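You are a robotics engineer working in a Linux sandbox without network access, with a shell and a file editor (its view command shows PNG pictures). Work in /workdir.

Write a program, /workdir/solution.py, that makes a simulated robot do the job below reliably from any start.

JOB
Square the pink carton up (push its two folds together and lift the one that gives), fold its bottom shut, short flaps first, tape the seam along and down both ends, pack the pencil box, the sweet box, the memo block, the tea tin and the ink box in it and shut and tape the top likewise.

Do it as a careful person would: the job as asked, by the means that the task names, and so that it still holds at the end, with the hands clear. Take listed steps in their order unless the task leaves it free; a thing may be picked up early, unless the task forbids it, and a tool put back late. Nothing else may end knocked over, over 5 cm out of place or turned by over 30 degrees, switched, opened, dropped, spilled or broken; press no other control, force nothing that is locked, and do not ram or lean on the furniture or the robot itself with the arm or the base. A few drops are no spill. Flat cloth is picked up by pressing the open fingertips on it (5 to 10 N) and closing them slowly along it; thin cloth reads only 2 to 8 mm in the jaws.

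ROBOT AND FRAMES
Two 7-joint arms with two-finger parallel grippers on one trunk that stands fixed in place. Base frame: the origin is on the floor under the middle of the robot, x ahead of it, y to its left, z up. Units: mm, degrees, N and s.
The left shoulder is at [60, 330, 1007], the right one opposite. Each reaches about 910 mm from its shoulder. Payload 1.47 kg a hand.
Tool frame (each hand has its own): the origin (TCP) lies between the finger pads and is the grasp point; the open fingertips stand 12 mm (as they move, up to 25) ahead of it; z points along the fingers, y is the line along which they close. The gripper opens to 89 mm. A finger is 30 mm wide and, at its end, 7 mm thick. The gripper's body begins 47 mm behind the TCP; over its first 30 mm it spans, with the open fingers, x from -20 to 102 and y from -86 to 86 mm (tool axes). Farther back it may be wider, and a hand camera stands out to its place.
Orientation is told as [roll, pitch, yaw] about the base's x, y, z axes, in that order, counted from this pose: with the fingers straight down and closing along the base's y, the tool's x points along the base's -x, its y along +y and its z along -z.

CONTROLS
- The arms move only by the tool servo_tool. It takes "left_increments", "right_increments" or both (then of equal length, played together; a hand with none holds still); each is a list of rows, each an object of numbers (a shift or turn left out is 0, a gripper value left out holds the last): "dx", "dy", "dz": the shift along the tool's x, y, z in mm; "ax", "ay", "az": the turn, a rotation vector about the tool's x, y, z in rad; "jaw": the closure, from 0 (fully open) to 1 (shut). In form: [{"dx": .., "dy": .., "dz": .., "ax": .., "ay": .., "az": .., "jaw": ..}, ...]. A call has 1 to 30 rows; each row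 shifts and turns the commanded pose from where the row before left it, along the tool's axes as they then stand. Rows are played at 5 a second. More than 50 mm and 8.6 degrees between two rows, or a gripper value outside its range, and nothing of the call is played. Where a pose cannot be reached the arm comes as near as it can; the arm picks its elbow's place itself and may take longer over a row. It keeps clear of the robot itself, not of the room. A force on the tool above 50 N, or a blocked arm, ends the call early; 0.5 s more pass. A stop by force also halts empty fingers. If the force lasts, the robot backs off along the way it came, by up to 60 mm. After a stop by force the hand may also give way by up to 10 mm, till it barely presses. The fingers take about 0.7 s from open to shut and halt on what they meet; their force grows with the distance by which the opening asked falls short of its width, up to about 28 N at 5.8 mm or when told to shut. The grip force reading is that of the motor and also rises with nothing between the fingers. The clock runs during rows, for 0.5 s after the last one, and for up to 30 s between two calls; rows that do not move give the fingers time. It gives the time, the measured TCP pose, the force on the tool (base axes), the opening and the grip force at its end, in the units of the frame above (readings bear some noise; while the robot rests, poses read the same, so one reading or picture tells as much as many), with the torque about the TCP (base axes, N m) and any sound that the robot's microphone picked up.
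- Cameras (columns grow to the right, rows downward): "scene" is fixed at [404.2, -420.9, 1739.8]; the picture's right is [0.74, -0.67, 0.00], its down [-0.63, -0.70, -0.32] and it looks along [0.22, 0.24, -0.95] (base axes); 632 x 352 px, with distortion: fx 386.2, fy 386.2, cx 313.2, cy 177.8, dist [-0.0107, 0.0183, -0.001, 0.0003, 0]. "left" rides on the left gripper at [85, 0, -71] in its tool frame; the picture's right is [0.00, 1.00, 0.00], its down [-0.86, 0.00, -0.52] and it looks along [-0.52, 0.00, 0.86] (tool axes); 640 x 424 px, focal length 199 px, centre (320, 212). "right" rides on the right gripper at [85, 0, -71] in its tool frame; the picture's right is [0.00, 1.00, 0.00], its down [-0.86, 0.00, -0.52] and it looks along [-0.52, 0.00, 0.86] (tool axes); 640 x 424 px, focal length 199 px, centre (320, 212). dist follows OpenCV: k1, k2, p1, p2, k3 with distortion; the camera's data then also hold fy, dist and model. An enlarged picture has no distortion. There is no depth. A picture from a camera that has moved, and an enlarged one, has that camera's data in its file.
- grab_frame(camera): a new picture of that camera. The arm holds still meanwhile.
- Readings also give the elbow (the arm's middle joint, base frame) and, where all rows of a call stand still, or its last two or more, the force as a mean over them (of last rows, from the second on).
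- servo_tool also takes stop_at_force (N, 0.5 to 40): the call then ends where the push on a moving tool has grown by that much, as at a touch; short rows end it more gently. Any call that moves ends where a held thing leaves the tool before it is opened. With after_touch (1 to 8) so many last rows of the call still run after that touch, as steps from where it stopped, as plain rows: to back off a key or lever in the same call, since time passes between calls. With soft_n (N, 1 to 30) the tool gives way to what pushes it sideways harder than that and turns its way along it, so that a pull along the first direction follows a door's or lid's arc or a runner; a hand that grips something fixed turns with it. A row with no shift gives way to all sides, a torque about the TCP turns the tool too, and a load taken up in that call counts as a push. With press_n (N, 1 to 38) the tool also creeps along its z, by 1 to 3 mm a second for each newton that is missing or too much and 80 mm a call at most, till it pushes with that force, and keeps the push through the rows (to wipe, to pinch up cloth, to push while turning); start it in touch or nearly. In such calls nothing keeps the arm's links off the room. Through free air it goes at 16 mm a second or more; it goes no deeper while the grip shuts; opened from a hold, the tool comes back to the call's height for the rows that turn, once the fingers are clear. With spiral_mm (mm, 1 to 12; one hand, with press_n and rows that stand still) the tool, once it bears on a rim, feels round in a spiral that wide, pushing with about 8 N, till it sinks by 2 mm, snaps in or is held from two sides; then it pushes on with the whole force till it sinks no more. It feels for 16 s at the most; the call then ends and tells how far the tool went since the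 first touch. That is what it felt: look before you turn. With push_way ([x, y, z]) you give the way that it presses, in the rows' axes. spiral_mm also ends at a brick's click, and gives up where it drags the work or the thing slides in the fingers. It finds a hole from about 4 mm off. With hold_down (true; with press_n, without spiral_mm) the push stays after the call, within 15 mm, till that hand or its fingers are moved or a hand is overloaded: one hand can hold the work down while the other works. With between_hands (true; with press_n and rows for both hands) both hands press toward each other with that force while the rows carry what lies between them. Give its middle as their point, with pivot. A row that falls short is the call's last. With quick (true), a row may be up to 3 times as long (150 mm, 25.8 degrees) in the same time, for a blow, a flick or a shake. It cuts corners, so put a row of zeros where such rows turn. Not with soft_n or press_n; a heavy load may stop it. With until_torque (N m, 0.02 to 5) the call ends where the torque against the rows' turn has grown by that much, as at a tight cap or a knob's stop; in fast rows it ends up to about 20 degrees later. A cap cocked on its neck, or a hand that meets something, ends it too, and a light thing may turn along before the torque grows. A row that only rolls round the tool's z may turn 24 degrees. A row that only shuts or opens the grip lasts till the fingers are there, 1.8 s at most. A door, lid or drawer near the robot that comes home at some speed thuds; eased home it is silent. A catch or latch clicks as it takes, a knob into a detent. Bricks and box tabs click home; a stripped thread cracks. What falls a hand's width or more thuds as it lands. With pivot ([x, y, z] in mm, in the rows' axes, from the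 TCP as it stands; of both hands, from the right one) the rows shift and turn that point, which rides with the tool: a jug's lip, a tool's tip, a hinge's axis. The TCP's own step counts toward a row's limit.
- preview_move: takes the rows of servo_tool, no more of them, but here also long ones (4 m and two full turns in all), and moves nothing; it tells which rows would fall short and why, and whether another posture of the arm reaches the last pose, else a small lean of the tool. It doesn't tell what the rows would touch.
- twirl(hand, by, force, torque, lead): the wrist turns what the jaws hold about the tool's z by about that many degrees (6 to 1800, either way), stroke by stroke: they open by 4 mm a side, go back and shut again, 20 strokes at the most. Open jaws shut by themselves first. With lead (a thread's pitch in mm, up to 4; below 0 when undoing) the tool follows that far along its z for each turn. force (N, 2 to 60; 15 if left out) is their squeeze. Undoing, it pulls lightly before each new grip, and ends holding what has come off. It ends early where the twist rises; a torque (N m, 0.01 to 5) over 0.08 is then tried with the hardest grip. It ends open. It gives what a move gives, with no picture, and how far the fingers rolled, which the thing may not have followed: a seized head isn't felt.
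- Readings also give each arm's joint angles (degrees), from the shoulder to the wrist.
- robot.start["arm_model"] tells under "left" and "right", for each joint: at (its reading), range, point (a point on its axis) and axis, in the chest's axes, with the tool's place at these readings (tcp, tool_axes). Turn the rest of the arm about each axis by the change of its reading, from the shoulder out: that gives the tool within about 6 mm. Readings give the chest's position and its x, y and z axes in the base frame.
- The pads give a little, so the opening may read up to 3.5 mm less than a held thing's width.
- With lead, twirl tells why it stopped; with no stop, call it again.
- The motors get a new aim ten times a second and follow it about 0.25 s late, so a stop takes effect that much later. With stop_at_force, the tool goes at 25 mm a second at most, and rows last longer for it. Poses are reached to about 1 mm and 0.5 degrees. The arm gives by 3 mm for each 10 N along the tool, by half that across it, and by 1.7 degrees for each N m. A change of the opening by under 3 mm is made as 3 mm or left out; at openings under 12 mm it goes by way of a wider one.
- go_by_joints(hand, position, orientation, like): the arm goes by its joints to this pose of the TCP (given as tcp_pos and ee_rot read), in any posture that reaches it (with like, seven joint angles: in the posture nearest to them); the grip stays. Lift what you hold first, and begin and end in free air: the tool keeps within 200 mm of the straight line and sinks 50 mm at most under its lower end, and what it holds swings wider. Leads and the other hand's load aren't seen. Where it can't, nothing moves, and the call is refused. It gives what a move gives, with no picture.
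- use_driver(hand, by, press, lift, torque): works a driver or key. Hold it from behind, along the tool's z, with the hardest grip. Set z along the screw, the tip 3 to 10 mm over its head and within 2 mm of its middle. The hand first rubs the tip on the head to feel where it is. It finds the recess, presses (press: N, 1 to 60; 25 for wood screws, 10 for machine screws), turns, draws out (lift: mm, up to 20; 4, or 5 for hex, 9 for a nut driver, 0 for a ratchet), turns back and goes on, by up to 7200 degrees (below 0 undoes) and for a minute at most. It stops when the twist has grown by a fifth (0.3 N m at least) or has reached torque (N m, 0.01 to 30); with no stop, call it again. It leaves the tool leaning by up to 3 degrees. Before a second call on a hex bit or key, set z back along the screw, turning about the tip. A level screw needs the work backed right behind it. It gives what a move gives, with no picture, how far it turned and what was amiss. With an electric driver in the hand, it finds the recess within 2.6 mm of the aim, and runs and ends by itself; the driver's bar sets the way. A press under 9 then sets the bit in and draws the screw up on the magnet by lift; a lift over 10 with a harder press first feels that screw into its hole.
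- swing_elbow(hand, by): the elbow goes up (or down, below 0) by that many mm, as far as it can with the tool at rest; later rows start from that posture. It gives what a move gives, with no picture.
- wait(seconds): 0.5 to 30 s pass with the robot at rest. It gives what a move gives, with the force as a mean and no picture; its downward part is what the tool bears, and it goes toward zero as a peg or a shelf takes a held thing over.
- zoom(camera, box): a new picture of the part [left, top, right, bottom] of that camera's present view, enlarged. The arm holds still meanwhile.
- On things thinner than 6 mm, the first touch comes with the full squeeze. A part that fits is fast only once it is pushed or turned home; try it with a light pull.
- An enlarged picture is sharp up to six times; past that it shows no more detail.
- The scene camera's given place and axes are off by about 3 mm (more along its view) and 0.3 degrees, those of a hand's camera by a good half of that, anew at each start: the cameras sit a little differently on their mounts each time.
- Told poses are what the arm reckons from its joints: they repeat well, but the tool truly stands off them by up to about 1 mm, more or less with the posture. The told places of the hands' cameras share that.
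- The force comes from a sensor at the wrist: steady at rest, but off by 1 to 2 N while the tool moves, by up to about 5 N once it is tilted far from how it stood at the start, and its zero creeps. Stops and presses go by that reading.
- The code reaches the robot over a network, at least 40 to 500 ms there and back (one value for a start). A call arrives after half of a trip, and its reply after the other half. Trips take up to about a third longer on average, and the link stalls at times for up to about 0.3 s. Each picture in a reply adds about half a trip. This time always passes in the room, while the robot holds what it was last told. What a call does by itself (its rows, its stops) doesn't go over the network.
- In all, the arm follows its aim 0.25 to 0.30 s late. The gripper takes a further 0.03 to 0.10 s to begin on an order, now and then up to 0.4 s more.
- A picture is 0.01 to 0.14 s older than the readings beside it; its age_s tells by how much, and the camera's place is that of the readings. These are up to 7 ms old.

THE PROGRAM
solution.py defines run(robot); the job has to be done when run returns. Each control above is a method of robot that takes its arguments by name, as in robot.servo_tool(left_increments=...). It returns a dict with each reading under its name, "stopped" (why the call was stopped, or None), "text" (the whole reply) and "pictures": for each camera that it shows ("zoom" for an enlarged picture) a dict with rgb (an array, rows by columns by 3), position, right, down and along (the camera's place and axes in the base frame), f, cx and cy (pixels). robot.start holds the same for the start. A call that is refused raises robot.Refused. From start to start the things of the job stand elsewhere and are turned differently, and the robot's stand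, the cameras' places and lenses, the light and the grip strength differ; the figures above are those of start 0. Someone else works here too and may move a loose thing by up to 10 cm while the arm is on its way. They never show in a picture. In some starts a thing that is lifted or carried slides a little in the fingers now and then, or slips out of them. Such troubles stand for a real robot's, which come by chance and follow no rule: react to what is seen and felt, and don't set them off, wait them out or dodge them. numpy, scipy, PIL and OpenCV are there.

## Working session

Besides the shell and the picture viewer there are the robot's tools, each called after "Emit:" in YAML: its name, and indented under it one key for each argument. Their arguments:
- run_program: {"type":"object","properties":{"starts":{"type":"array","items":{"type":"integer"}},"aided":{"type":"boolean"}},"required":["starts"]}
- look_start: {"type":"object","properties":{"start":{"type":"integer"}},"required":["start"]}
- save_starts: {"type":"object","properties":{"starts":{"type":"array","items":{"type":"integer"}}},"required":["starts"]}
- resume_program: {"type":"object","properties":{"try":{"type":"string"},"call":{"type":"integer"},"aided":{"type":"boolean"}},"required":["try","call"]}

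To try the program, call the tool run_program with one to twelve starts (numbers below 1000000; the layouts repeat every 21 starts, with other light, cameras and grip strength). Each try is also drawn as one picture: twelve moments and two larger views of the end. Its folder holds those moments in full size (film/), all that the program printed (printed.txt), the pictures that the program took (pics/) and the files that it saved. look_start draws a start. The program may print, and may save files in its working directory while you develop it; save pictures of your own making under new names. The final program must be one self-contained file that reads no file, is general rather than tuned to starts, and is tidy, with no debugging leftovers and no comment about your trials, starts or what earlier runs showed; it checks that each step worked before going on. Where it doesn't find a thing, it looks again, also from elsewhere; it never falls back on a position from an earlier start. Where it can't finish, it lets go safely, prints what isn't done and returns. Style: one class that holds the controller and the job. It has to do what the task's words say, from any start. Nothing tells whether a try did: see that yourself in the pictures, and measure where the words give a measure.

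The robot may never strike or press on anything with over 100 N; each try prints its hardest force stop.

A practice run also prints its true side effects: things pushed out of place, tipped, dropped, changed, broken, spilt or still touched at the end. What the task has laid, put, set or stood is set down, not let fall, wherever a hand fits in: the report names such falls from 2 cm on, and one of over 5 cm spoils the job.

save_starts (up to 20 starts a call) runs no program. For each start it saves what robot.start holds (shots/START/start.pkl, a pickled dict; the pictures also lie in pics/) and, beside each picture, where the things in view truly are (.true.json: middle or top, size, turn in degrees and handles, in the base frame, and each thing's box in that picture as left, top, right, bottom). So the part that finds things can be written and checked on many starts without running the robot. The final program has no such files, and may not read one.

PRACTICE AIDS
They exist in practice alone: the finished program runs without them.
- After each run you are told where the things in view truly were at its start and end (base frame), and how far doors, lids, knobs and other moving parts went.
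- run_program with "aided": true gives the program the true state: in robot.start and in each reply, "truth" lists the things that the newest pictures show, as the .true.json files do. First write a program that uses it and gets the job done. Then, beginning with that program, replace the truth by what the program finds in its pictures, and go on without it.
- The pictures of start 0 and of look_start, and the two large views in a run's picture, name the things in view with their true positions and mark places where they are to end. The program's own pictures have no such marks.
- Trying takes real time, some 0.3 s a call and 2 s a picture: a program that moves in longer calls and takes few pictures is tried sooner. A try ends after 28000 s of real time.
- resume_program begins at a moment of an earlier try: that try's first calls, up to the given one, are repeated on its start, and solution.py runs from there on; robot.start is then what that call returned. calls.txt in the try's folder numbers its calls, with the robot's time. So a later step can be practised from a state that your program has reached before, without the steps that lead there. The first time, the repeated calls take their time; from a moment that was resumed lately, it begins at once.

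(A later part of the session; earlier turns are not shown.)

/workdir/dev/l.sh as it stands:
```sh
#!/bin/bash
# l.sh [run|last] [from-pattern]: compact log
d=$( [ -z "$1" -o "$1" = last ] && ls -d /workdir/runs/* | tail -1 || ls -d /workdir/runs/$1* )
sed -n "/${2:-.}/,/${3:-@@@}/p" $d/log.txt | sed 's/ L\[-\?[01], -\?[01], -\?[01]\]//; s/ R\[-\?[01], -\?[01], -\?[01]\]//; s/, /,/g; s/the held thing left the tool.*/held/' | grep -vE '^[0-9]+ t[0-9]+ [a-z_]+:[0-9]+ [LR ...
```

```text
truly, at the start (base frame, mm): pink carton middle [612.0, -244.0, 742.0], turned -73.0 degrees; pencil box middle [815.0, 47.0, 751.0], turned 132.0 degrees; pink carton inside top [569.0, -257.0, 818.0], turned -73.0 degrees; sweet box middle [548.0, -63.0, 753.0], turned 64.0 degrees; memo block middle [565.0, 42.0, 755.0], turned -56.0 degrees; tea tin middle [656.0, -22.0, 759.0], turned 12.0 degrees; ink box middle [602.0, 139.0, 760.0], turned 81.0 degrees; pink carton left bottom flap middle [522.0, -239.0, 748.0], turned to 0.0 degrees (shut 90.0, open 0.0); pink carton front bottom flap middle [527.0, -269.0, 742.0], turned to 0.0 degrees (shut 90.0, open 0.0); pink carton back bottom flap middle [570.0, -413.0, 751.0], turned to 0.0 degrees (shut 90.0, open 0.0); pink carton left wall middle [603.0, -215.0, 748.0], turned to 2.0 degrees (shut 90.0, open 0.0); pink carton back wall middle [655.0, -387.0, 751.0], turned to 178.0 degrees (shut 90.0, open 0.0); pink carton left top flap middle [685.0, -191.0, 748.0], turned to 0.0 degrees (shut 90.0, open 0.0); pink carton front top flap middle [697.0, -218.0, 742.0], turned to 0.0 degrees (shut 90.0, open 0.0); pink carton back top flap middle [740.0, -362.0, 751.0], turned to 0.0 degrees (shut 90.0, open 0.0); tea strainer middle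 [700.0, 833.0, 765.0], turned -90.0 degrees
truly, at the end (base frame, mm): pink carton middle [632.0, -41.0, 742.0], turned -89.0 degrees; pencil box middle [727.0, 307.0, 751.0], turned -180.0 degrees; sweet box middle [549.0, 306.0, 753.0], turned 0.0 degrees; memo block middle [628.0, 306.0, 755.0], turned -90.0 degrees; tea tin middle [715.0, 222.0, 759.0], turned 11.0 degrees; ink box middle [562.0, 223.0, 760.0], turned 90.0 degrees; pink carton right wall middle [633.0, -145.0, 819.0], turned to 91.6 degrees (shut 90.0, open 0.0); pink carton right bottom flap middle [548.0, -146.0, 819.0], turned to 0.0 degrees (shut 90.0, open 0.0); pink carton right top flap middle [718.0, -144.0, 819.0], turned to -0.0 degrees (shut 90.0, open 0.0); pink carton back wall middle [632.0, -36.0, 895.0], turned to 88.4 degrees (shut 90.0, open 0.0); pink carton back bottom flap middle [543.0, -37.0, 895.0], turned to 0.0 degrees (shut 90.0, open 0.0); pink carton back top flap middle [721.0, -35.0, 895.0], turned to 0.0 degrees (shut 90.0, open 0.0); pink carton front bottom flap middle [543.0, -42.0, 742.0], turned to -0.0 degrees (shut 90.0, open 0.0); pink carton front top flap middle [721.0, -40.0, 742.0], turned to 0.0 degrees (shut 90.0, open 0.0); pink carton left bottom flap middle [546.0, 68.0, 819.0], turned to 0.0 degrees (shut 90.0, open 0.0); pink carton left wall middle [631.0, 68.0, 819.0], turned to 91.6 degrees (shut 90.0, open 0.0)
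truly, parts that move: pink carton left bottom flap turns from 90 (shut) to 0 (open) degrees: 0 at the start, 0 to 0 on the way, 0 at the end; pink carton front bottom flap turns from 90 (shut) to 0 (open) degrees: 0 at the start, 0 to 0 on the way, -0 at the end; pink carton back bottom flap turns from 90 (shut) to 0 (open) degrees: 0 at the start, 0 to 0 on the way, 0 at the end; pink carton left wall turns from 90 (shut) to 0 (open) degrees: 2 at the start, 2 to 92.2 on the way, 91.6 at the end; pink carton back wall turns from 90 (shut) to 0 (open) degrees: 178 at the start, 45 to 178 on the way, 88.4 at the end; pink carton left top flap turns from 90 (shut) to 0 (open) degrees: 0 at the start, 0 to 0 on the way, 0 at the end; pink carton front top flap turns from 90 (shut) to 0 (open) degrees: 0 at the start, 0 to 0 on the way, 0 at the end; pink carton back top flap turns from 90 (shut) to 0 (open) degrees: 0 at the start, 0 to 0 on the way, 0 at the end
FAILED RuntimeError('the left hand cannot reach its aim')

start 5: the program ran to its end; ended at 314 s after 138 calls; force stops 0; side effects: none; picture: runs/042_start5/film.png
truly, at the start (base frame, mm): pencil box middle [823.0, 70.0, 751.0], turned -22.0 degrees; pink carton inside top [619.0, -125.0, 818.0], turned -98.0 degrees; sweet box middle [894.0, 170.0, 753.0], turned -131.0 degrees; memo block middle [646.0, 22.0, 755.0], turned -178.0 degrees; tea tin middle [589.0, 110.0, 759.0], turned 145.0 degrees; ink box middle [687.0, 217.0, 760.0], turned 55.0 degrees; pink carton back bottom flap middle [554.0, -268.0, 751.0], turned to 0.0 degrees (shut 90.0, open 0.0); pink carton front bottom flap middle [575.0, -119.0, 742.0], turned to 0.0 degrees (shut 90.0, open 0.0); pink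 carton back wall middle [641.0, -280.0, 751.0], turned to 178.0 degrees (shut 90.0, open 0.0); pink carton left bottom flap middle [583.0, -90.0, 748.0], turned to 0.0 degrees (shut 90.0, open 0.0); pink carton left wall middle [667.0, -102.0, 748.0], turned to 2.0 degrees (shut 90.0, open 0.0); pink carton back top flap middle [729.0, -293.0, 751.0], turned to 0.0 degrees (shut 90.0, open 0.0); pink carton front top flap middle [751.0, -144.0, 742.0], turned to 0.0 degrees (shut 90.0, open 0.0); pink carton left top flap middle [751.0, -114.0, 748.0], turned to 0.0 degrees (shut 90.0, open 0.0); blue tape gun middle [677.0, -538.0, 769.0], turned 11.0 degrees
truly, at the end (base frame, mm): pink carton middle [531.0, -49.0, 866.0], turned -90.0 degrees; pencil box middle [729.0, 404.0, 751.0], turned 0.0 degrees; pink carton inside top [608.0, -49.0, 911.0], turned -90.0 degrees; sweet box middle [550.0, 404.0, 753.0], turned 180.0 degrees; memo block middle [625.0, 405.0, 755.0], turned 90.0 degrees; tea tin middle [716.0, 320.0, 759.0], turned 120.0 degrees; ink box middle [561.0, 320.0, 760.0], turned 90.0 degrees; pink carton left bottom flap middle [608.0, 58.0, 951.0], turned to 0.0 degrees (shut 90.0, open 0.0); pink carton right bottom flap middle [607.0, -155.0, 951.0], turned to 0.0 degrees (shut 90.0, open 0.0); pink carton left wall middle [608.0, 58.0, 866.0], turned to 90.3 degrees (shut 90.0, open 0.0); pink carton right wall middle [608.0, -155.0, 866.0], turned to 90.3 degrees (shut 90.0, open 0.0); pink carton front bottom flap middle [531.0, -49.0, 955.0], turned to 0.0 degrees (shut 90.0, open 0.0); pink carton back bottom flap middle [685.0, -48.0, 955.0], turned to 0.0 degrees (shut 90.0, open 0.0); pink carton back wall middle [685.0, -48.0,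 866.0], turned to 89.7 degrees (shut 90.0, open 0.0); pink carton left top flap middle [608.0, 58.0, 782.0], turned to -0.0 degrees (shut 90.0, open 0.0); pink carton right top flap middle [607.0, -155.0, 782.0], turned to 0.0 degrees (shut 90.0, open 0.0)
truly, parts that move: pink carton back bottom flap turns from 90 (shut) to 0 (open) degrees: 0 at the start, 0 to 0 on the way, 0 at the end; pink carton front bottom flap turns from 90 (shut) to 0 (open) degrees: 0 at the start, 0 to 0 on the way, 0 at the end; pink carton back wall turns from 90 (shut) to 0 (open) degrees: 178 at the start, 45 to 178 on the way, 89.7 at the end; pink carton left bottom flap turns from 90 (shut) to 0 (open) degrees: 0 at the start, 0 to 0 on the way, 0 at the end; pink carton left wall turns from 90 (shut) to 0 (open) degrees: 2 at the start, 2 to 135 on the way, 90.3 at the end; pink carton back top flap turns from 90 (shut) to 0 (open) degrees: 0 at the start, 0 to 0 on the way, 0 at the end; pink carton front top flap turns from 90 (shut) to 0 (open) degrees: 0 at the start, 0 to 0.8 on the way, 0.8 at the end; pink carton left top flap turns from 90 (shut) to 0 (open) degrees: 0 at the start, 0 to 0 on the way, -0 at the end
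DONE

start 6: the program ran to its end; ended at 140 s after 79 calls; force stops 0; side effects: none; picture: runs/042_start6/film.png
truly, at the start (base frame, mm): pink carton middle [676.0, -226.0, 742.0], turned -106.0 degrees; pencil box middle [896.0, -129.0, 751.0], turned 66.0 degrees; pink carton inside top [633.0, -214.0, 818.0], turned -106.0 degrees; sweet box middle [794.0, 136.0, 753.0], turned -129.0 degrees; memo block middle [743.0, 25.0, 755.0], turned -80.0 degrees; tea tin middle [648.0, -30.0, 759.0], turned -122.0 degrees; ink box middle [650.0, 150.0, 760.0], turned 82.0 degrees; pink carton back bottom flap middle [551.0, -346.0, 751.0], turned to 0.0 degrees (shut 90.0, open 0.0); pink carton back wall middle [636.0, -370.0, 751.0], turned to 178.0 degrees (shut 90.0, open 0.0); pink carton front bottom flap middle [591.0, -202.0, 742.0], turned to 0.0 degrees (shut 90.0, open 0.0); pink carton left bottom flap middle [603.0, -174.0, 748.0], turned to 0.0 degrees (shut 90.0, open 0.0); pink carton back top flap middle [722.0, -394.0, 751.0], turned to 0.0 degrees (shut 90.0, open 0.0); pink carton left wall middle [684.0, -197.0, 748.0], turned to 2.0 degrees (shut 90.0, open 0.0); pink carton front top flap middle [762.0, -249.0, 742.0], turned to 0.0 degrees (shut 90.0, open 0.0); pink carton left top flap middle [766.0, -219.0, 748.0], turned to 0.0 degrees (shut 90.0, open 0.0)
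truly, at the end (base frame, mm): pink carton middle [676.0, -226.0, 742.0], turned -106.0 degrees; pencil box middle [940.0, -53.0, 751.0], turned 66.0 degrees; pink carton inside top [633.0, -214.0, 818.0], turned -106.0 degrees; sweet box middle [549.0, 304.0, 753.0], turned -180.0 degrees; memo block middle [627.0, 303.0, 755.0], turned -90.0 degrees; tea tin middle [716.0, 219.0, 759.0], turned -132.0 degrees; ink box middle [563.0, 217.0, 760.0], turned 0.0 degrees; pink carton back bottom flap middle [551.0, -346.0, 751.0], turned to 0.0 degrees (shut 90.0, open 0.0); pink carton back wall middle [636.0, -370.0, 751.0], turned to 178.0 degrees (shut 90.0, open 0.0)
truly, parts that move: pink carton back bottom flap turns from 90 (shut) to 0 (open) degrees: 0 at the start, 0 to 0 on the way, 0 at the end; pink carton back wall turns from 90 (shut) to 0 (open) degrees: 178 at the start, 178 to 178 on the way, 178 at the end; pink carton front bottom flap turns from 90 (shut) to 0 (open) degrees: 0 at the start, 0 to 0 on the way, 0 at the end; pink carton left bottom flap turns from 90 (shut) to 0 (open) degrees: 0 at the start, 0 to 0 on the way, 0 at the end; pink carton back top flap turns from 90 (shut) to 0 (open) degrees: 0 at the start, 0 to 0 on the way, 0 at the end; pink carton left wall turns from 90 (shut) to 0 (open) degrees: 2 at the start, 2 to 2 on the way, 2 at the end; pink carton front top flap turns from 90 (shut) to 0 (open) degrees: 0 at the start, 0 to 0 on the way, 0 at the end; pink carton left top flap turns from 90 (shut) to 0 (open) degrees: 0 at the start, 0 to 0 on the way, 0 at the end
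FAILED RuntimeError('the pencil box could not be moved aside')

start 7: the program ran to its end; ended at 230 s after 110 calls; force stops 0; side effects: none; picture: runs/042_start7/film.png
truly, at the start (base frame, mm): pink carton middle [667.0, -148.0, 742.0], turned -88.0 degrees; pencil box middle [769.0, 140.0, 751.0], turned -76.0 degrees; pink carton inside top [622.0, -149.0, 818.0], turned -88.0 degrees; sweet box middle [584.0, 42.0, 753.0], turned 152.0 degrees; memo block middle [712.0, 270.0, 755.0], turned -30.0 degrees; tea tin middle [596.0, 161.0, 759.0], turned -148.0 degrees; ink box middle [684.0, 148.0, 760.0], turned -116.0 degrees; pink carton back bottom flap middle [582.0, -301.0, 751.0], turned to 0.0 degrees (shut 90.0, open 0.0); pink carton back wall middle [671.0, -298.0, 751.0], turned to 178.0 degrees (shut 90.0, open 0.0); pink carton front bottom flap middle [578.0, -151.0, 742.0], turned to 0.0 degrees (shut 90.0, open 0.0); pink carton left bottom flap middle [581.0, -120.0, 748.0], turned to 0.0 degrees (shut 90.0, open 0.0); pink carton back top flap middle [760.0, -295.0, 751.0], turned to 0.0 degrees (shut 90.0, open 0.0); pink carton left wall middle [666.0, -118.0, 748.0], turned to 2.0 degrees (shut 90.0, open 0.0); blue tape gun middle [668.0, -523.0, 769.0], turned 2.0 degrees; pink carton front top flap middle [755.0, -145.0, 742.0], turned to 0.0 degrees (shut 90.0, open 0.0); pink carton left top flap middle [751.0, -115.0, 748.0], turned to 0.0 degrees (shut 90.0, open 0.0)
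truly, at the end (base frame, mm): pink carton middle [632.0, -37.0, 742.0], turned -90.0 degrees; pencil box middle [729.0, 406.0, 751.0], turned 0.0 degrees; sweet box middle [546.0, 406.0, 753.0], turned -180.0 degrees; memo block middle [626.0, 405.0, 755.0], turned -90.0 degrees; tea tin middle [715.0, 318.0, 759.0], turned -149.0 degrees; ink box middle [559.0, 320.0, 760.0], turned -90.0 degrees; pink carton right wall middle [632.0, -142.0, 819.0], turned to 91.5 degrees (shut 90.0, open 0.0); pink carton right bottom flap middle [547.0, -142.0, 819.0], turned to -0.0 degrees (shut 90.0, open 0.0); pink carton right top flap middle [717.0, -141.0, 819.0], turned to -0.0 degrees (shut 90.0, open 0.0); pink carton back wall middle [632.0, -33.0, 895.0], turned to 88.5 degrees (shut 90.0, open 0.0); pink carton back bottom flap middle [543.0, -33.0, 895.0], turned to 0.0 degrees (shut 90.0, open 0.0); pink carton back top flap middle [721.0, -33.0, 895.0], turned to 0.0 degrees (shut 90.0, open 0.0); pink carton front bottom flap middle [543.0, -37.0, 742.0], turned to -0.0 degrees (shut 90.0, open 0.0); blue tape gun middle [668.0, -523.0, 769.0], turned 2.0 degrees; pink carton front top flap middle [721.0, -37.0, 742.0], turned to 0.0 degrees (shut 90.0, open 0.0); pink carton left bottom flap middle [547.0, 72.0, 819.0], turned to 0.0 degrees (shut 90.0, open 0.0)
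truly, parts that move: pink carton back bottom flap turns from 90 (shut) to 0 (open) degrees: 0 at the start, 0 to 0 on the way, 0 at the end; pink carton back wall turns from 90 (shut) to 0 (open) degrees: 178 at the start, 45 to 178 on the way, 88.5 at the end; pink carton front bottom flap turns from 90 (shut) to 0 (open) degrees: 0 at the start, 0 to 0 on the way, -0 at the end; pink carton left bottom flap turns from 90 (shut) to 0 (open) degrees: 0 at the start, 0 to 0 on the way, 0 at the end; pink carton back top flap turns from 90 (shut) to 0 (open) degrees: 0 at the start, 0 to 0 on the way, 0 at the end; pink carton left wall turns from 90 (shut) to 0 (open) degrees: 2 at the start, 2 to 135 on the way, 91.5 at the end; pink carton front top flap turns from 90 (shut) to 0 (open) degrees: 0 at the start, 0 to 0 on the way, 0 at the end; pink carton left top flap turns from 90 (shut) to 0 (open) degrees: 0 at the start, 0 to 0 on the way, 0 at the end
FAILED RuntimeError('the left hand cannot reach its aim')

start 8: the program ran to its end; ended at 293 s after 129 calls; force stops 0; side effects: none; picture: runs/042_start8/film.png
truly, at the start (base frame, mm): pink carton middle [629.0, -256.0, 742.0], turned -63.0 degrees; pencil box middle [807.0, 88.0, 751.0], turned 47.0 degrees; pink carton inside top [589.0, -276.0, 818.0], turned -63.0 degrees; sweet box middle [626.0, 5.0, 753.0], turned -142.0 degrees; memo block middle [532.0, -21.0, 755.0], turned -100.0 degrees; tea tin middle [729.0, -36.0, 759.0], turned -106.0 degrees; ink box middle [641.0, 149.0, 760.0], turned 107.0 degrees; pink carton left bottom flap middle [539.0, -268.0, 748.0], turned to 0.0 degrees (shut 90.0, open 0.0); pink carton front bottom flap middle [549.0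, -296.0, 742.0], turned to 0.0 degrees (shut 90.0, open 0.0); pink carton left wall middle [615.0, -229.0, 748.0], turned to 2.0 degrees (shut 90.0, open 0.0); pink carton back bottom flap middle [617.0, -430.0, 751.0], turned to 0.0 degrees (shut 90.0, open 0.0); pink carton left top flap middle [691.0, -191.0, 748.0], turned to 0.0 degrees (shut 90.0, open 0.0)
truly, at the end (base frame, mm): pink carton middle [632.0, -38.0, 742.0], turned -90.0 degrees; pencil box middle [727.0, 308.0, 751.0], turned 0.0 degrees; sweet box middle [551.0, 305.0, 753.0], turned 180.0 degrees; memo block middle [626.0, 308.0, 755.0], turned -90.0 degrees; tea tin middle [716.0, 222.0, 759.0], turned -110.0 degrees; ink box middle [561.0, 222.0, 760.0], turned 90.0 degrees; pink carton right wall middle [633.0, -142.0, 819.0], turned to 91.7 degrees (shut 90.0, open 0.0); pink carton right bottom flap middle [548.0, -143.0, 819.0], turned to 0.0 degrees (shut 90.0, open 0.0); pink carton right top flap middle [718.0, -142.0, 819.0], turned to -0.0 degrees (shut 90.0, open 0.0); pink carton back wall middle [632.0, -33.0, 895.0], turned to 88.3 degrees (shut 90.0, open 0.0); pink carton back bottom flap middle [543.0, -34.0, 895.0], turned to 0.0 degrees (shut 90.0, open 0.0); pink carton back top flap middle [721.0, -32.0, 895.0], turned to 0.0 degrees (shut 90.0, open 0.0); pink carton front bottom flap middle [543.0, -38.0, 742.0], turned to -0.0 degrees (shut 90.0, open 0.0); pink carton left bottom flap middle [546.0, 71.0, 819.0], turned to 0.0 degrees (shut 90.0, open 0.0); pink carton left wall middle [631.0, 71.0, 819.0], turned to 91.7 degrees (shut 90.0, open 0.0); leaflet middle [958.0, -237.0, 873.0], turned -81.0 degrees
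truly, parts that move: pink carton left bottom flap turns from 90 (shut) to 0 (open) degrees: 0 at the start, 0 to 0 on the way, 0 at the end; pink carton front bottom flap turns from 90 (shut) to 0 (open) degrees: 0 at the start, 0 to 0 on the way, -0 at the end; pink carton left wall turns from 90 (shut) to 0 (open) degrees: 2 at the start, 2 to 94 on the way, 91.7 at the end; pink carton back bottom flap turns from 90 (shut) to 0 (open) degrees: 0 at the start, 0 to 0 on the way, 0 at the end; pink carton left top flap turns from 90 (shut) to 0 (open) degrees: 0 at the start, 0 to 0 on the way, 0 at the end; pink carton back wall turns from 90 (shut) to 0 (open) degrees: 178 at the start, 45 to 178 on the way, 88.3 at the end; pink carton front top flap turns from 90 (shut) to 0 (open) degrees: 0 at the start, 0 to 0 on the way, 0 at the end; pink carton back top flap turns from 90 (shut) to 0 (open) degrees: 0 at the start, 0 to 0 on the way, 0 at the end
FAILED RuntimeError('the left hand cannot reach its aim')

start 9: the program ran to its end; ended at 356 s after 160 calls; force stops 0; side effects: none; picture: runs/042_start9/film.png
truly, at the start (base frame, mm): pink carton middle [627.0, -196.0, 742.0], turned -75.0 degrees; pencil box middle [848.0, 58.0, 751.0], turned -33.0 degrees; pink carton inside top [584.0, -207.0, 818.0], turned -75.0 degrees; sweet box middle [638.0, 163.0, 753.0], turned -138.0 degrees; memo block middle [808.0, -51.0, 755.0], turned -20.0 degrees; tea tin middle [554.0, 32.0, 759.0], turned -11.0 degrees; ink box middle [630.0, 25.0, 760.0], turned -75.0 degrees; pink carton left bottom flap middle [537.0, -189.0, 748.0], turned to 0.0 degrees (shut 90.0, open 0.0); pink carton front bottom flap middle [542.0, -219.0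, 742.0], turned to 0.0 degrees (shut 90.0, open 0.0); pink carton back bottom flap middle [580.0, -364.0, 751.0], turned to 0.0 degrees (shut 90.0, open 0.0); pink carton left wall middle [620.0, -167.0, 748.0], turned to 2.0 degrees (shut 90.0, open 0.0); pink carton back wall middle [666.0, -341.0, 751.0], turned to 178.0 degrees (shut 90.0, open 0.0); pink carton left top flap middle [702.0, -145.0, 748.0], turned to 0.0 degrees (shut 90.0, open 0.0); pink carton front top flap middle [713.0, -173.0, 742.0], turned to 0.0 degrees (shut 90.0, open 0.0)
truly, at the end (base frame, mm): pink carton middle [532.0, -48.0, 866.0], turned -91.0 degrees; pencil box middle [729.0, 354.0, 751.0], turned 0.0 degrees; pink carton inside top [609.0, -49.0, 911.0], turned -91.0 degrees; sweet box middle [549.0, 353.0, 753.0], turned -180.0 degrees; memo block middle [628.0, 355.0, 755.0], turned 0.0 degrees; tea tin middle [715.0, 268.0, 759.0], turned -27.0 degrees; ink box middle [559.0, 268.0, 760.0], turned -180.0 degrees; pink carton left bottom flap middle [610.0, 59.0, 951.0], turned to 0.0 degrees (shut 90.0, open 0.0); pink carton right bottom flap middle [608.0, -155.0, 951.0], turned to 0.0 degrees (shut 90.0, open 0.0); pink carton left wall middle [610.0, 59.0, 866.0], turned to 90.7 degrees (shut 90.0, open 0.0); pink carton right wall middle [608.0, -155.0, 866.0], turned to 90.7 degrees (shut 90.0, open 0.0); pink carton front bottom flap middle [532.0, -48.0, 955.0], turned to 0.0 degrees (shut 90.0, open 0.0); pink carton back bottom flap middle [686.0, -48.0, 955.0], turned to 0.0 degrees (shut 90.0, open 0.0); pink carton back wall middle [686.0, -48.0, 866.0], turned to 89.3 degrees (shut 90.0, open 0.0); pink carton left top flap middle [610.0, 59.0, 782.0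], turned to 0.0 degrees (shut 90.0, open 0.0); pink carton right top flap middle [608.0, -155.0, 782.0], turned to -0.0 degrees (shut 90.0, open 0.0)
truly, parts that move: pink carton left bottom flap turns from 90 (shut) to 0 (open) degrees: 0 at the start, 0 to 0 on the way, 0 at the end; pink carton front bottom flap turns from 90 (shut) to 0 (open) degrees: 0 at the start, 0 to 0 on the way, 0 at the end; pink carton back bottom flap turns from 90 (shut) to 0 (open) degrees: 0 at the start, 0 to 0 on the way, 0 at the end; pink carton left wall turns from 90 (shut) to 0 (open) degrees: 2 at the start, 2 to 135 on the way, 90.7 at the end; pink carton back wall turns from 90 (shut) to 0 (open) degrees: 178 at the start, 45 to 178 on the way, 89.3 at the end; pink carton left top flap turns from 90 (shut) to 0 (open) degrees: 0 at the start, 0 to 0 on the way, 0 at the end; pink carton front top flap turns from 90 (shut) to 0 (open) degrees: 0 at the start, 0 to 0 on the way, 0 at the end; pink carton back top flap turns from 90 (shut) to 0 (open) degrees: 0 at the start, 0 to 0 on the way, 0 at the end
DONE

start 10: the program ran to its end; ended at 330 s after 133 calls; force stops 0; side effects: none; picture: runs/042_start10/film.png
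truly, at the start (base frame, mm): pencil box middle [593.0, 47.0, 751.0], turned -17.0 degrees; pink carton inside top [597.0, -153.0, 818.0], turned -71.0 degrees; sweet box middle [875.0, 203.0, 753.0], turned -69.0 degrees; memo block middle [630.0, 274.0, 755.0], turned 1.0 degrees; tea tin middle [746.0, 57.0, 759.0], turned -67.0 degrees; ink box middle [731.0, 189.0, 760.0], turned -140.0 degrees; pink carton left bottom flap middle [549.0, -137.0, 748.0], turned to 0.0 degrees (shut 90.0, open 0.0); pink carton front bottom flap middle [555.0, -167.0, 742.0], turned to 0.0 degrees (shut 90.0, open 0.0); pink carton left wall middle [630.0, -110.0, 748.0], turned to 2.0 degrees (shut 90.0, open 0.0); pink carton back bottom flap middle [603.0, -309.0, 751.0], turned to 0.0 degrees (shut 90.0, open 0.0); pink carton back wall middle [687.0, -281.0, 751.0], turned to 178.0 degrees (shut 90.0, open 0.0); pink carton left top flap middle [710.0, -83.0, 748.0], turned to 0.0 degrees (shut 90.0, open 0.0); tea strainer middle [700.0, 933.0, 765.0], turned -90.0 degrees; pink carton front top flap middle [723.0, -110.0, 742.0], turned to 0.0 degrees (shut 90.0, open 0.0)
truly, at the end (base frame, mm): pink carton middle [532.0, -50.0, 866.0], turned -90.0 degrees; pencil box middle [728.0, 402.0, 751.0], turned 0.0 degrees; pink carton inside top [609.0, -49.0, 911.0], turned -90.0 degrees; ink box middle [561.0, 317.0, 760.0], turned -180.0 degrees; pink carton left bottom flap middle [609.0, 57.0, 951.0], turned to 0.0 degrees (shut 90.0, open 0.0); pink carton right bottom flap middle [610.0, -156.0, 951.0], turned to -0.0 degrees (shut 90.0, open 0.0); pink carton left wall middle [609.0, 57.0, 866.0], turned to 89.6 degrees (shut 90.0, open 0.0); pink carton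 right wall middle [610.0, -156.0, 866.0], turned to 89.6 degrees (shut 90.0, open 0.0); pink carton front bottom flap middle [532.0, -50.0, 955.0], turned to 0.0 degrees (shut 90.0, open 0.0); pink carton back bottom flap middle [686.0, -50.0, 955.0], turned to 0.0 degrees (shut 90.0, open 0.0); pink carton left top flap middle [609.0, 57.0, 782.0], turned to 0.0 degrees (shut 90.0, open 0.0); pink carton back wall middle [686.0, -50.0, 866.0], turned to 90.4 degrees (shut 90.0, open 0.0); pink carton right top flap middle [610.0, -156.0, 782.0], turned to -0.0 degrees (shut 90.0, open 0.0); pink carton front top flap middle [533.0, -50.0, 778.0], turned to 0.1 degrees (shut 90.0, open 0.0); pink carton back top flap middle [685.0, -50.0, 778.0], turned to 1.4 degrees (shut 90.0, open 0.0); blue tape gun middle [703.0, -553.0, 769.0], turned -19.0 degrees
truly, parts that move: pink carton left bottom flap turns from 90 (shut) to 0 (open) degrees: 0 at the start, 0 to 0 on the way, 0 at the end; pink carton front bottom flap turns from 90 (shut) to 0 (open) degrees: 0 at the start, 0 to 0 on the way, 0 at the end; pink carton left wall turns from 90 (shut) to 0 (open) degrees: 2 at the start, 2 to 135 on the way, 89.6 at the end; pink carton back bottom flap turns from 90 (shut) to 0 (open) degrees: 0 at the start, 0 to 0 on the way, 0 at the end; pink carton back wall turns from 90 (shut) to 0 (open) degrees: 178 at the start, 45 to 178 on the way, 90.4 at the end; pink carton left top flap turns from 90 (shut) to 0 (open) degrees: 0 at the start, 0 to 0 on the way, 0 at the end; pink carton front top flap turns from 90 (shut) to 0 (open) degrees: 0 at the start, 0 to 0.1 on the way, 0.1 at the end; pink carton back top flap turns from 90 (shut) to 0 (open) degrees: 0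 at the start, 0 to 1.5 on the way, 1.4 at the end
DONE

start 11: the program ran to its end; ended at 301 s after 139 calls; force stops 0; side effects: none; picture: runs/042_start11/film.png
truly, at the start (base frame, mm): pink carton middle [687.0, -262.0, 742.0], turned -117.0 degrees; pencil box middle [854.0, -19.0, 751.0], turned -82.0 degrees; pink carton inside top [648.0, -242.0, 818.0], turned -117.0 degrees; sweet box middle [598.0, 160.0, 753.0], turned -159.0 degrees; memo block middle [813.0, 95.0, 755.0], turned -98.0 degrees; tea tin middle [563.0, 14.0, 759.0], turned -83.0 degrees; ink box middle [678.0, 15.0, 760.0], turned -139.0 degrees; pink carton back bottom flap middle [540.0, -355.0, 751.0], turned to 0.0 degrees (shut 90.0, open 0.0); pink carton front bottom flap middle [608.0, -221.0, 742.0], turned to 0.0 degrees (shut 90.0, open 0.0); pink carton left bottom flap middle [625.0, -196.0, 748.0], turned to 0.0 degrees (shut 90.0, open 0.0); pink carton back wall middle [619.0, -395.0, 751.0], turned to 178.0 degrees (shut 90.0, open 0.0); pink carton left wall middle [701.0, -235.0, 748.0], turned to 2.0 degrees (shut 90.0, open 0.0); pink carton back top flap middle [699.0, -436.0, 751.0], turned to 0.0 degrees (shut 90.0, open 0.0); pink carton front top flap middle [767.0, -302.0, 742.0], turned to 0.0 degrees (shut 90.0, open 0.0); pink carton left top flap middle [777.0, -273.0, 748.0], turned to 0.0 degrees (shut 90.0, open 0.0)
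truly, at the end (base frame, mm): pink carton middle [532.0, -48.0, 866.0], turned -90.0 degrees; pencil box middle [726.0, 305.0, 751.0], turned 0.0 degrees; pink carton inside top [609.0, -48.0, 911.0], turned -90.0 degrees; sweet box middle [547.0, 304.0, 753.0], turned 180.0 degrees; memo block middle [626.0, 304.0, 755.0], turned -90.0 degrees; tea tin middle [715.0, 219.0, 759.0], turned -101.0 degrees; ink box middle [560.0, 220.0, 760.0], turned 180.0 degrees; pink carton left bottom flap middle [610.0, 59.0, 951.0], turned to 0.0 degrees (shut 90.0, open 0.0); pink carton right bottom flap middle [608.0, -154.0, 951.0], turned to -0.0 degrees (shut 90.0, open 0.0); pink carton left wall middle [610.0, 59.0, 866.0], turned to 90.6 degrees (shut 90.0, open 0.0); pink carton right wall middle [608.0, -154.0, 866.0], turned to 90.6 degrees (shut 90.0, open 0.0); pink carton front bottom flap middle [532.0, -48.0, 955.0], turned to 0.0 degrees (shut 90.0, open 0.0); pink carton back bottom flap middle [686.0, -47.0, 955.0], turned to 0.0 degrees (shut 90.0, open 0.0); pink carton back wall middle [686.0, -47.0, 866.0], turned to 89.4 degrees (shut 90.0, open 0.0); pink carton left top flap middle [610.0, 59.0, 782.0], turned to 0.0 degrees (shut 90.0, open 0.0); pink carton right top flap middle [608.0, -154.0, 782.0], turned to -0.0 degrees (shut 90.0, open 0.0)
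truly, parts that move: pink carton back bottom flap turns from 90 (shut) to 0 (open) degrees: 0 at the start, 0 to 0 on the way, 0 at the end; pink carton front bottom flap turns from 90 (shut) to 0 (open) degrees: 0 at the start, 0 to 0 on the way, 0 at the end; pink carton left bottom flap turns from 90 (shut) to 0 (open) degrees: 0 at the start, 0 to 0 on the way, 0 at the end; pink carton back wall turns from 90 (shut) to 0 (open) degrees: 178 at the start, 45 to 178 on the way, 89.4 at the end; pink carton left wall turns from 90 (shut) to 0 (open) degrees: 2 at the start, 2 to 94.4 on the way, 90.6 at the end; pink carton back top flap turns from 90 (shut) to 0 (open) degrees: 0 at the start, 0 to 0 on the way, 0 at the end; pink carton front top flap turns from 90 (shut) to 0 (open) degrees: 0 at the start, 0 to 0 on the way, 0 at the end; pink carton left top flap turns from 90 (shut) to 0 (open) degrees: 0 at the start, 0 to 0 on the way, 0 at the end
DONE

start 15: the program ran to its end; ended at 346 s after 148 calls; force stops 0; side effects: none; picture: runs/042_start15/film.png
truly, at the start (base frame, mm): pink carton middle [564.0, -296.0, 742.0], turned -82.0 degrees; pencil box middle [815.0, -149.0, 751.0], turned 115.0 degrees; pink carton inside top [520.0, -302.0, 818.0], turned -82.0 degrees; sweet box middle [716.0, -104.0, 753.0], turned -70.0 degrees; memo block middle [861.0, 7.0, 755.0], turned 94.0 degrees; tea tin middle [581.0, -112.0, 759.0], turned 163.0 degrees; ink box middle [724.0, 21.0, 760.0], turned 44.0 degrees; pink carton back bottom flap middle [498.0, -457.0, 751.0], turned to 0.0 degrees (shut 90.0, open 0.0); pink carton back wall middle [586.0, -444.0, 751.0], turned to 178.0 degrees (shut 90.0, open 0.0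); pink carton front bottom flap middle [476.0, -309.0, 742.0], turned to 0.0 degrees (shut 90.0, open 0.0); pink carton left bottom flap middle [476.0, -278.0, 748.0], turned to 0.0 degrees (shut 90.0, open 0.0); pink carton left wall middle [560.0, -266.0, 748.0], turned to 2.0 degrees (shut 90.0, open 0.0); pink carton back top flap middle [674.0, -432.0, 751.0], turned to 0.0 degrees (shut 90.0, open 0.0); pink carton front top flap middle [652.0, -283.0, 742.0], turned to 0.0 degrees (shut 90.0, open 0.0); pink carton left top flap middle [644.0, -254.0, 748.0], turned to 0.0 degrees (shut 90.0, open 0.0); blue tape gun middle [695.0, -671.0, 769.0], turned 11.0 degrees
truly, at the end (base frame, mm): pink carton middle [529.0, -48.0, 866.0], turned -90.0 degrees; pencil box middle [727.0, 205.0, 751.0], turned 180.0 degrees; pink carton inside top [606.0, -49.0, 911.0], turned -90.0 degrees; sweet box middle [550.0, 206.0, 753.0], turned 0.0 degrees; memo block middle [626.0, 204.0, 755.0], turned 90.0 degrees; tea tin middle [831.0, 204.0, 759.0], turned 179.0 degrees; ink box middle [895.0, 203.0, 760.0], turned 0.0 degrees; pink carton right bottom flap middle [606.0, -155.0, 951.0], turned to 0.0 degrees (shut 90.0, open 0.0); pink carton left bottom flap middle [607.0, 59.0, 951.0], turned to 0.0 degrees (shut 90.0, open 0.0); pink carton right wall middle [606.0, -155.0, 866.0], turned to 90.6 degrees (shut 90.0, open 0.0); pink carton left wall middle [607.0, 59.0, 866.0], turned to 90.6 degrees (shut 90.0, open 0.0); pink carton front bottom flap middle [529.0, -48.0, 955.0], turned to 0.0 degrees (shut 90.0, open 0.0); pink carton back bottom flap middle [683.0, -47.0, 955.0], turned to 0.0 degrees (shut 90.0, open 0.0); pink carton back wall middle [683.0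, -47.0, 866.0], turned to 89.4 degrees (shut 90.0, open 0.0); pink carton left top flap middle [607.0, 59.0, 782.0], turned to 0.0 degrees (shut 90.0, open 0.0); pink carton right top flap middle [606.0, -155.0, 782.0], turned to -0.0 degrees (shut 90.0, open 0.0)
truly, parts that move: pink carton back bottom flap turns from 90 (shut) to 0 (open) degrees: 0 at the start, 0 to 0 on the way, 0 at the end; pink carton back wall turns from 90 (shut) to 0 (open) degrees: 178 at the start, 45 to 178 on the way, 89.4 at the end; pink carton front bottom flap turns from 90 (shut) to 0 (open) degrees: 0 at the start, 0 to 0.1 on the way, 0 at the end; pink carton left bottom flap turns from 90 (shut) to 0 (open) degrees: 0 at the start, 0 to 0 on the way, 0 at the end; pink carton left wall turns from 90 (shut) to 0 (open) degrees: 2 at the start, 2 to 135 on the way, 90.6 at the end; pink carton back top flap turns from 90 (shut) to 0 (open) degrees: 0 at the start, 0 to 0 on the way, 0 at the end; pink carton front top flap turns from 90 (shut) to 0 (open) degrees: 0 at the start, 0 to 0 on the way, 0 at the end; pink carton left top flap turns from 90 (shut) to 0 (open) degrees: 0 at the start, 0 to 0 on the way, 0 at the end
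DONE
```

```bash
cd /workdir; dev/l.sh 042_start4 "STAGE 2" | tail -32; for s in 0 7 8; do dev/l.sh 042_start$s "STAGE 3" | head -8; done; grep -h -A3 "roll_over" runs/042_start4/joints.txt | head -5
```

```text
98 t206 push_folds:1126 L w44/44 STOP row 7 (left hand): 
99 t209 push_folds:1128 R w44/44 STOP row 7 (right hand): 
100 t216 push_folds:1131 LR L[0,11,1] R[1,-12,3] w44/44
101 t217 push_folds:1131 LR L[0,10,1] R[0,-11,4] w44/44
102 t223 push_folds:1139 LR L[0,4,0] R[-2,-2,11] w44/44
103 t230 push_folds:1140 w L[0,4,0] R[-1,-2,11] w44/44
  > v024_sight_tube_r [630,-42] -90 tube 31 e[-1,-2]-0.6 2.7 q0.75
113 t263 overbend:1171 L w36/44 STOP row 6 (left hand): 
114 t264 overbend:1172 L L[-6,3,24] w36/44
115 t271 overbend:1173 R L[-6,2,24] R[0,-2,-1] w36/44
116 t276 overbend:1173 R L[-6,2,24] R[-2,-5,5] w36/45
117 t284 overbend:1175 w L[-5,2,24] R[-2,-5,5] w36/45
118 t291 overbend:1176 R L[-6,2,24] w36/44
120 t299 prepare:409 L w35/44 | left OOR: row 5 (row 5: the arm would meet the robot's body; short by 30.0 mm and 0.0 degrees)
recent call last):
  File "solution.py",line 1787,in run
    step()
  File "solution.py",line 1192,in square_up
    self.watch(middle)
  File "solution.py",line 1082,in watch
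    self.prepare(hand,[poses[hand][:2]])
  File "solution.py",line 409,in prepare
    self.move(**{hand: (aside[0],self.aim[hand][1])},step=45)
  File "solution.py",line 331,in move
    stop = self.play({hand: rows[hand][:30] for hand in rows},touch)
  File "solution.py",line 369,in play
    self.require(stop or short < 25,f"the {hand} hand cannot reach its aim")
  File "solution.py",line 237,in require
    raise RuntimeError(trouble)
RuntimeError: the left hand cannot reach its aim
  !! FAILED RuntimeError('the left hand cannot reach its aim')
  > 25fail front[632,-41,742] yaw-89 tilt0 in[588,-41,818] tube92 B[l0 r0 f-0 b0] T[l0 r-0 f0 b0] 
```

```bash
cd /workdir && W=170 dev/l.sh 042_start6 "STAGE 1" | grep -v "^  File\|^    " | tail -32 | cut -c1-170
```

```text
== STAGE 1 move the goods aside after call 23  centre [608,-48,740] yaw -90
  > v006_find_flat_s [676,-227] -106 e[0,-1]0.2
  > v007_survey_goods_s edge 350.0 pen[895,-128]66 e[-1,1]0 swe[796,136]50 e[2,0]-1 mem[743,25]10 e[0,0]0 tea[649,-30]160 e[1,0]0 ink[651,148]78 e[1,-2]-4
  > v008_sight_good_l ink[650,150]172 e[0,0]-0 
32 t48 lower:974 L w41/89 STOP row 9 (left hand): 
  > v009_sight_good_l tea[649,-30]104 e[1,0]-0 
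41 t66 lower:974 L w53/89 STOP row 9 (left hand): 
  > v010_sight_good_l mem[744,25]100 e[1,0]0 
50 t84 lower:974 L w52/89 STOP row 9 (left hand): 
53 t90 pick:953 L L[-2,0,0] w89/89
  > v011_sight_good_l swe[794,136]50 e[0,0]-1 
55 t92 pick:964 L L[-2,1,0] w62/89
56 t95 pick:965 L L[-2,1,0] w62/89
57 t96 pick:965 L L[-2,1,0] w41/89
59 t103 lower:974 L w41/89 STOP row 8 (left hand): 
62 t112 drag:997 R R[-1,-2,0] w62/22
63 t116 drag:999 R R[-1,-2,0] w62/22
64 t119 drag:1002 R R[-1,-2,0] w62/22
65 t120 rise:418 L R[-1,-2,0] w62/22
66 t123 go_to_rest:425 l R[-1,-2,0] w62/22
67 t125 rise:418 R R[-1,-3,0] w62/22
  > v012_survey_goods_s edge 350.0 pen[938,-52]66 e[-2,1]-0 swe[551,305]180 e[2,1]0 mem[628,301]87 e[1,-2]-3 tea[716,217]65 e[0,-2]0 ink[564,217]179 e[1,0]-1
  > v013_survey_goods_s edge 350.0 pen[938,-52]65 e[-2,1]-1 swe[551,305]180 e[2,1]-0 mem[628,301]87 e[1,-2]-3 tea[716,217]65 e[0,-2]0 ink[564,217]179 e[1,0]-1
  > v014_survey_goods_s edge 350.0 pen[939,-52]65 e[-1,1]-1 swe[551,305]180 e[2,1]-0 mem[628,301]87 e[1,-2]-3 tea[716,217]65 e[0,-2]0 ink[564,217]89 e[1,0]-1
  > v015_survey_goods_s edge 350.0 pen[938,-52]66 e[-2,1]-0 swe[551,305]180 e[2,1]0 mem[628,301]86 e[1,-2]-4 tea[716,217]65 e[0,-2]0 ink[564,217]179 e[1,0]-1
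  > v016_survey_goods_s edge 350.0 pen[938,-52]66 e[-2,1]-0 swe[551,304]180 e[2,0]0 mem[628,301]87 e[1,-2]-3 tea[716,217]66 e[0,-2]0 ink[564,217]89 e[1,0]-1
  > v017_survey_goods_s edge 350.0 pen[938,-52]65 e[-2,1]-1 swe[551,305]180 e[2,1]0 mem[628,301]87 e[1,-2]-3 tea[716,217]66 e[0,-2]0 ink[564,217]179 e[1,0]-1
  > v018_survey_goods_s edge 350.0 pen[939,-52]65 e[-1,1]-1 swe[551,305]180 e[2,1]0 mem[628,301]87 e[1,-2]-3 tea[716,217]65 e[0,-2]0 ink[564,217]179 e[1,0]-1
Traceback (most recent call last):
RuntimeError: the pencil box could not be moved aside
  !! FAILED RuntimeError('the pencil box could not be moved aside')
  > 19fail front[676,-226,742] yaw-106 tilt0 in[633,-214,818] tube2 B[l0 f0 b0] T[l0 f0 b0] 
```

```bash
cd /workdir && for s in 0 1 3 4 5 7 8 9 10 11 15; do echo "-- $s"; W=110 dev/l.sh 042_start$s "STAGE 1" "STAGE 2" | grep -E "MISSED|survey|drag|slipp|!!|held|heard" | sed 's/ edge [0-9.]*//; s/_survey_goods_s//; s/ e\[[-0-9,]*\]-\?[0-9]*//g' | cut -c1-110; W=110 dev/l.sh 042_start$s "STAGE 2" "STAGE 3" | grep -E "find_flat|sight_tube" | sed 's/  > v[0-9]*_//; s/find_flat_s/F/; s/sight_tube_r/T/; s/tube //' | tr '\n' ';'; echo; done
```

```text
-- 0
  > v007 pen[789,-51]70 swe[637,103]52 mem[800,140]174 
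63 t131 drag:999 R w72/22 STOP row 11 (right hand): 
64 t134 drag:1001 R R[1,0,3] w72/22
  > v012 pen[721,44]69 swe[549,307]2 mem[626,305]94 te
72 t154 drag:999 L w22/22 STOP row 10 (left hand): 
73 t156 drag:1001 L L[0,-1,4] w22/22
  > v013 pen[689,95]70 swe[549,307]2 mem[626,305]94 tea
F [647,-248] -105 e[0,-1]-0.6;F [635,-69] -91 e[0,-1]0.3;T [635,-68] -91 4 e[0,0]0.2 2.5 q0.90;F [631,-40] -90 e[0,-1]0.0;T [630,-43] -90 3 e[-1,-4]-0.0 1.4 q0.76;T [631,-44] -89 31 e[-1,0]0.6 3.0 q0.75;
-- 1

-- 3
  > v007 pen[878,148]61 swe[630,205]161 mem[662,44]144
63 t124 drag:999 L w22/89 STOP row 11 (left hand): 
64 t126 drag:1001 L L[1,-1,4] w22/89
  > v012 pen[770,167]52 swe[550,404]179 mem[627,400]179 
F [709,-159] -119 e[-2,-3]0.1;F [633,-40] -91 e[-78,116]28.0;T [634,-35] -91 4 e[1,1]0.1 2.1 q0.88;T [634,-34] -91 32 e[0,1]0.0 2.3 q0.85;T [635,-32] -91 89 e[1,3]-0.5 -2.4 q0.77;
-- 4
  > v007 pen[815,49]131 swe[547,-63]64 mem[565,44]125 tea[
F [614,-245] -73 e[2,-1]-0.4;F [628,-57] -90 e[1,-1]0.2;T [625,-57] -90 4 e[-2,-1]0.3 2.4 q0.85;F [632,-39] -89 e[1,-1]-0.2;T [629,-41] -89 4 e[-2,-3]-0.3 1.9 q0.81;T [630,-42] -90 31 e[-1,-2]-0.6 2.7 q0.75;
-- 5
  > v007 pen[825,71]158 swe[897,173]48 mem[644,24]-0 tea
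63 t114 drag:999 L w21/89 STOP row 12 (left hand): 
64 t116 drag:1001 L L[0,0,3] w21/89
  > v012 pen[729,407]-0 swe[780,181]49 mem[624,408]92 tea
F [662,-134] -98 e[-1,-2]0.2;F [637,-54] -92 e[-26,78]5.8;T [637,-52] -92 4 e[-1,0]-0.3 2.1 q0.87;T [638,-52] -92 30 e[-1,0]-0.4 2.0 q0.80;T [640,-51] -92 91 e[1,1]0.1 -1.1 q0.89;
-- 7
  > v007 pen[768,140]101 swe[586,39]151 mem[714,271]153 
F [667,-153] -89 e[0,-5]-0.6;F [631,-38] -90 e[0,-4]0.0;T [632,-36] -90 3 e[1,-2]0.2 1.2 q0.75;T [632,-36] -90 31 e[1,0]0.3 3.0 q0.73;
-- 8
  > v007 pen[805,88]47 swe[625,10]37 mem[531,-19]79 te
63 t121 drag:999 L w22/89 STOP row 11 (left hand): 
64 t123 drag:1001 L L[1,-1,3] w22/89
  > v012 pen[758,116]43 swe[551,308]1 mem[627,308]89 tea[
F [628,-255] -63 e[-1,1]-0.0;F [628,-59] -89 e[1,0]-0.4;T [627,-57] -89 4 e[0,2]-0.2 2.0 q0.91;F [631,-39] -90 e[1,0]-0.0;T [630,-38] -90 4 e[0,1]0.1 1.8 q0.78;T [630,-37] -90 31 e[0,1]0.2 2.4 q0.74;
-- 9
  > v007 pen[843,57]316!side swe[639,166]41 mem[804,-51]252 e[-
F [626,-196] -75 e[-1,0]-0.5;F [630,-67] -90 e[0,0]-0.5;T [629,-65] -89 4 e[-1,2]0.0 1.8 q0.96;F [631,-41] -91 e[0,-1]-0.5;T [630,-40] -90 4 e[-1,0]-0.3 1.8 q0.83;T [630,-41] -90 29 e[-1,0]-0.3 2.5 q0.76;T [631,-41] -90 91 e[0,-1]0.2 -0.3 q0.89;
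-- 10
  > v007 pen[593,49]162 swe[875,204]111 mem[630,273]4 tea[
63 t128 drag:999 L w22/89 STOP row 10 (left hand): 
64 t131 drag:1001 L L[2,1,3] w22/89
  > v012 pen[728,403]0 swe[760,199]110 mem[628,401]181 tea[
F [639,-138] -71 e[0,1]-0.4;F [631,-51] -89 e[-1,-1]0.5;T [632,-49] -89 4 e[0,1]0.5 2.1 q0.90;T [632,-48] -88 30 e[0,2]0.6 2.1 q0.85;T [634,-47] -88 90 e[1,3]1.2 -2.0 q0.88;
-- 11
  > v007 pen[852,-23]97 swe[600,155]21 mem[813,91]170 
66 t115 drag:999 L w22/89 STOP row 10 (left hand): 
67 t117 drag:1001 L L[1,-1,5] w22/89
  > v012 pen[762,57]95 swe[549,300]-1 mem[625,301]8 t
F [688,-269] -117 e[1,-7]0.2;F [631,-38] -91 e[2,-7]-0.0;T [630,-36] -91 3 e[1,-5]0.2 0.5 q0.72;T [630,-34] -91 31 e[1,2]0.0 2.6 q0.84;T [632,-34] -91 89 e[2,1]-1.4 -2.1 q0.75;
-- 15
  > v007 pen[815,-154]114 swe[718,-110]109 mem[863,1]95
57 t107 drag:999 L w22/89 STOP row 11 (left hand): 
58 t110 drag:1001 L L[2,-1,4] w22/89
  > v011 pen[816,-154]114 swe[554,202]179 mem[767,75]4
73 t143 drag:999 R w72/22 STOP row 11 (right hand): 
74 t146 drag:1001 R R[1,0,3] w72/22
  > v013 pen[757,-50]113 swe[554,202]179 mem[630,200]0 
F [566,-302] -82 e[2,-6]-0.2;F [629,-52] -89 e[2,-7]-0.3;T [627,-43] -89 5 e[0,2]-0.3 2.6 q0.88;T [627,-41] -89 30 e[0,2]-0.2 2.8 q0.86;T [629,-40] -89 89 e[1,2]0.1 -2.4 q0.85;sed: read error on /workdir/runs/042_start1: Is a directory
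sed: read error on /workdir/runs/042_start1: Is a directory
```

```bash
cd /workdir && cat dev/off.py | head -40
```

```text
"""Offline access to the program's vision on saved pictures."""
import pickle,glob,cv2,sys,time,json,os,numpy as np
src=''.join(open(f'/workdir/src/{n}.py').read() for n in('head','ctl','see','job'))
exec(compile(src,'sol','exec'))
class Robot:
    def __init__(s,n=2): s.start=pickle.load(open(f'/workdir/shots/{n}/start.pkl','rb'))
class Off(CartonPacker):
    def __init__(s,n=2): super().__init__(Robot(n)); s.queue=[]
    def load_view(s,path):
        d=pickle.load(open(path[:-4]+'.pkl','rb'));d['pic']=dict(d['cam'],rgb=cv2.imread(path[:-4]+'.png')[...,::-1]);return d
    def view(s,camera,points,margin=40): return s.tint(s.pics[camera])
    def prepare(s,*a): pass
    def move(s,**k): pass
    def watch(s,*a): pass
def undist(c):
    K=np.array([[c['f'],0,c['cx']-.5],[0,c.get('fy',c['f']),c['cy']-.5],[0,0,1]]);N=np.array([[2*c['f'],0,2*c['cx']-.5],[0,2*c['f'],2*c['cy']-.5],[0,0,1]])
    m=cv2.initUndistortRectifyMap(K,np.array(c.get('dist',[0]*5),float),None,N,(1264,704),cv2.CV_32FC1)
    return dict(c,rgb=cv2.remap(c['rgb'],*m,cv2.INTER_CUBIC),f=2*c['f'],cx=2*c['cx'],cy=2*c['cy'])
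r0=lambda v:[int(round(x)) for x in v]
```

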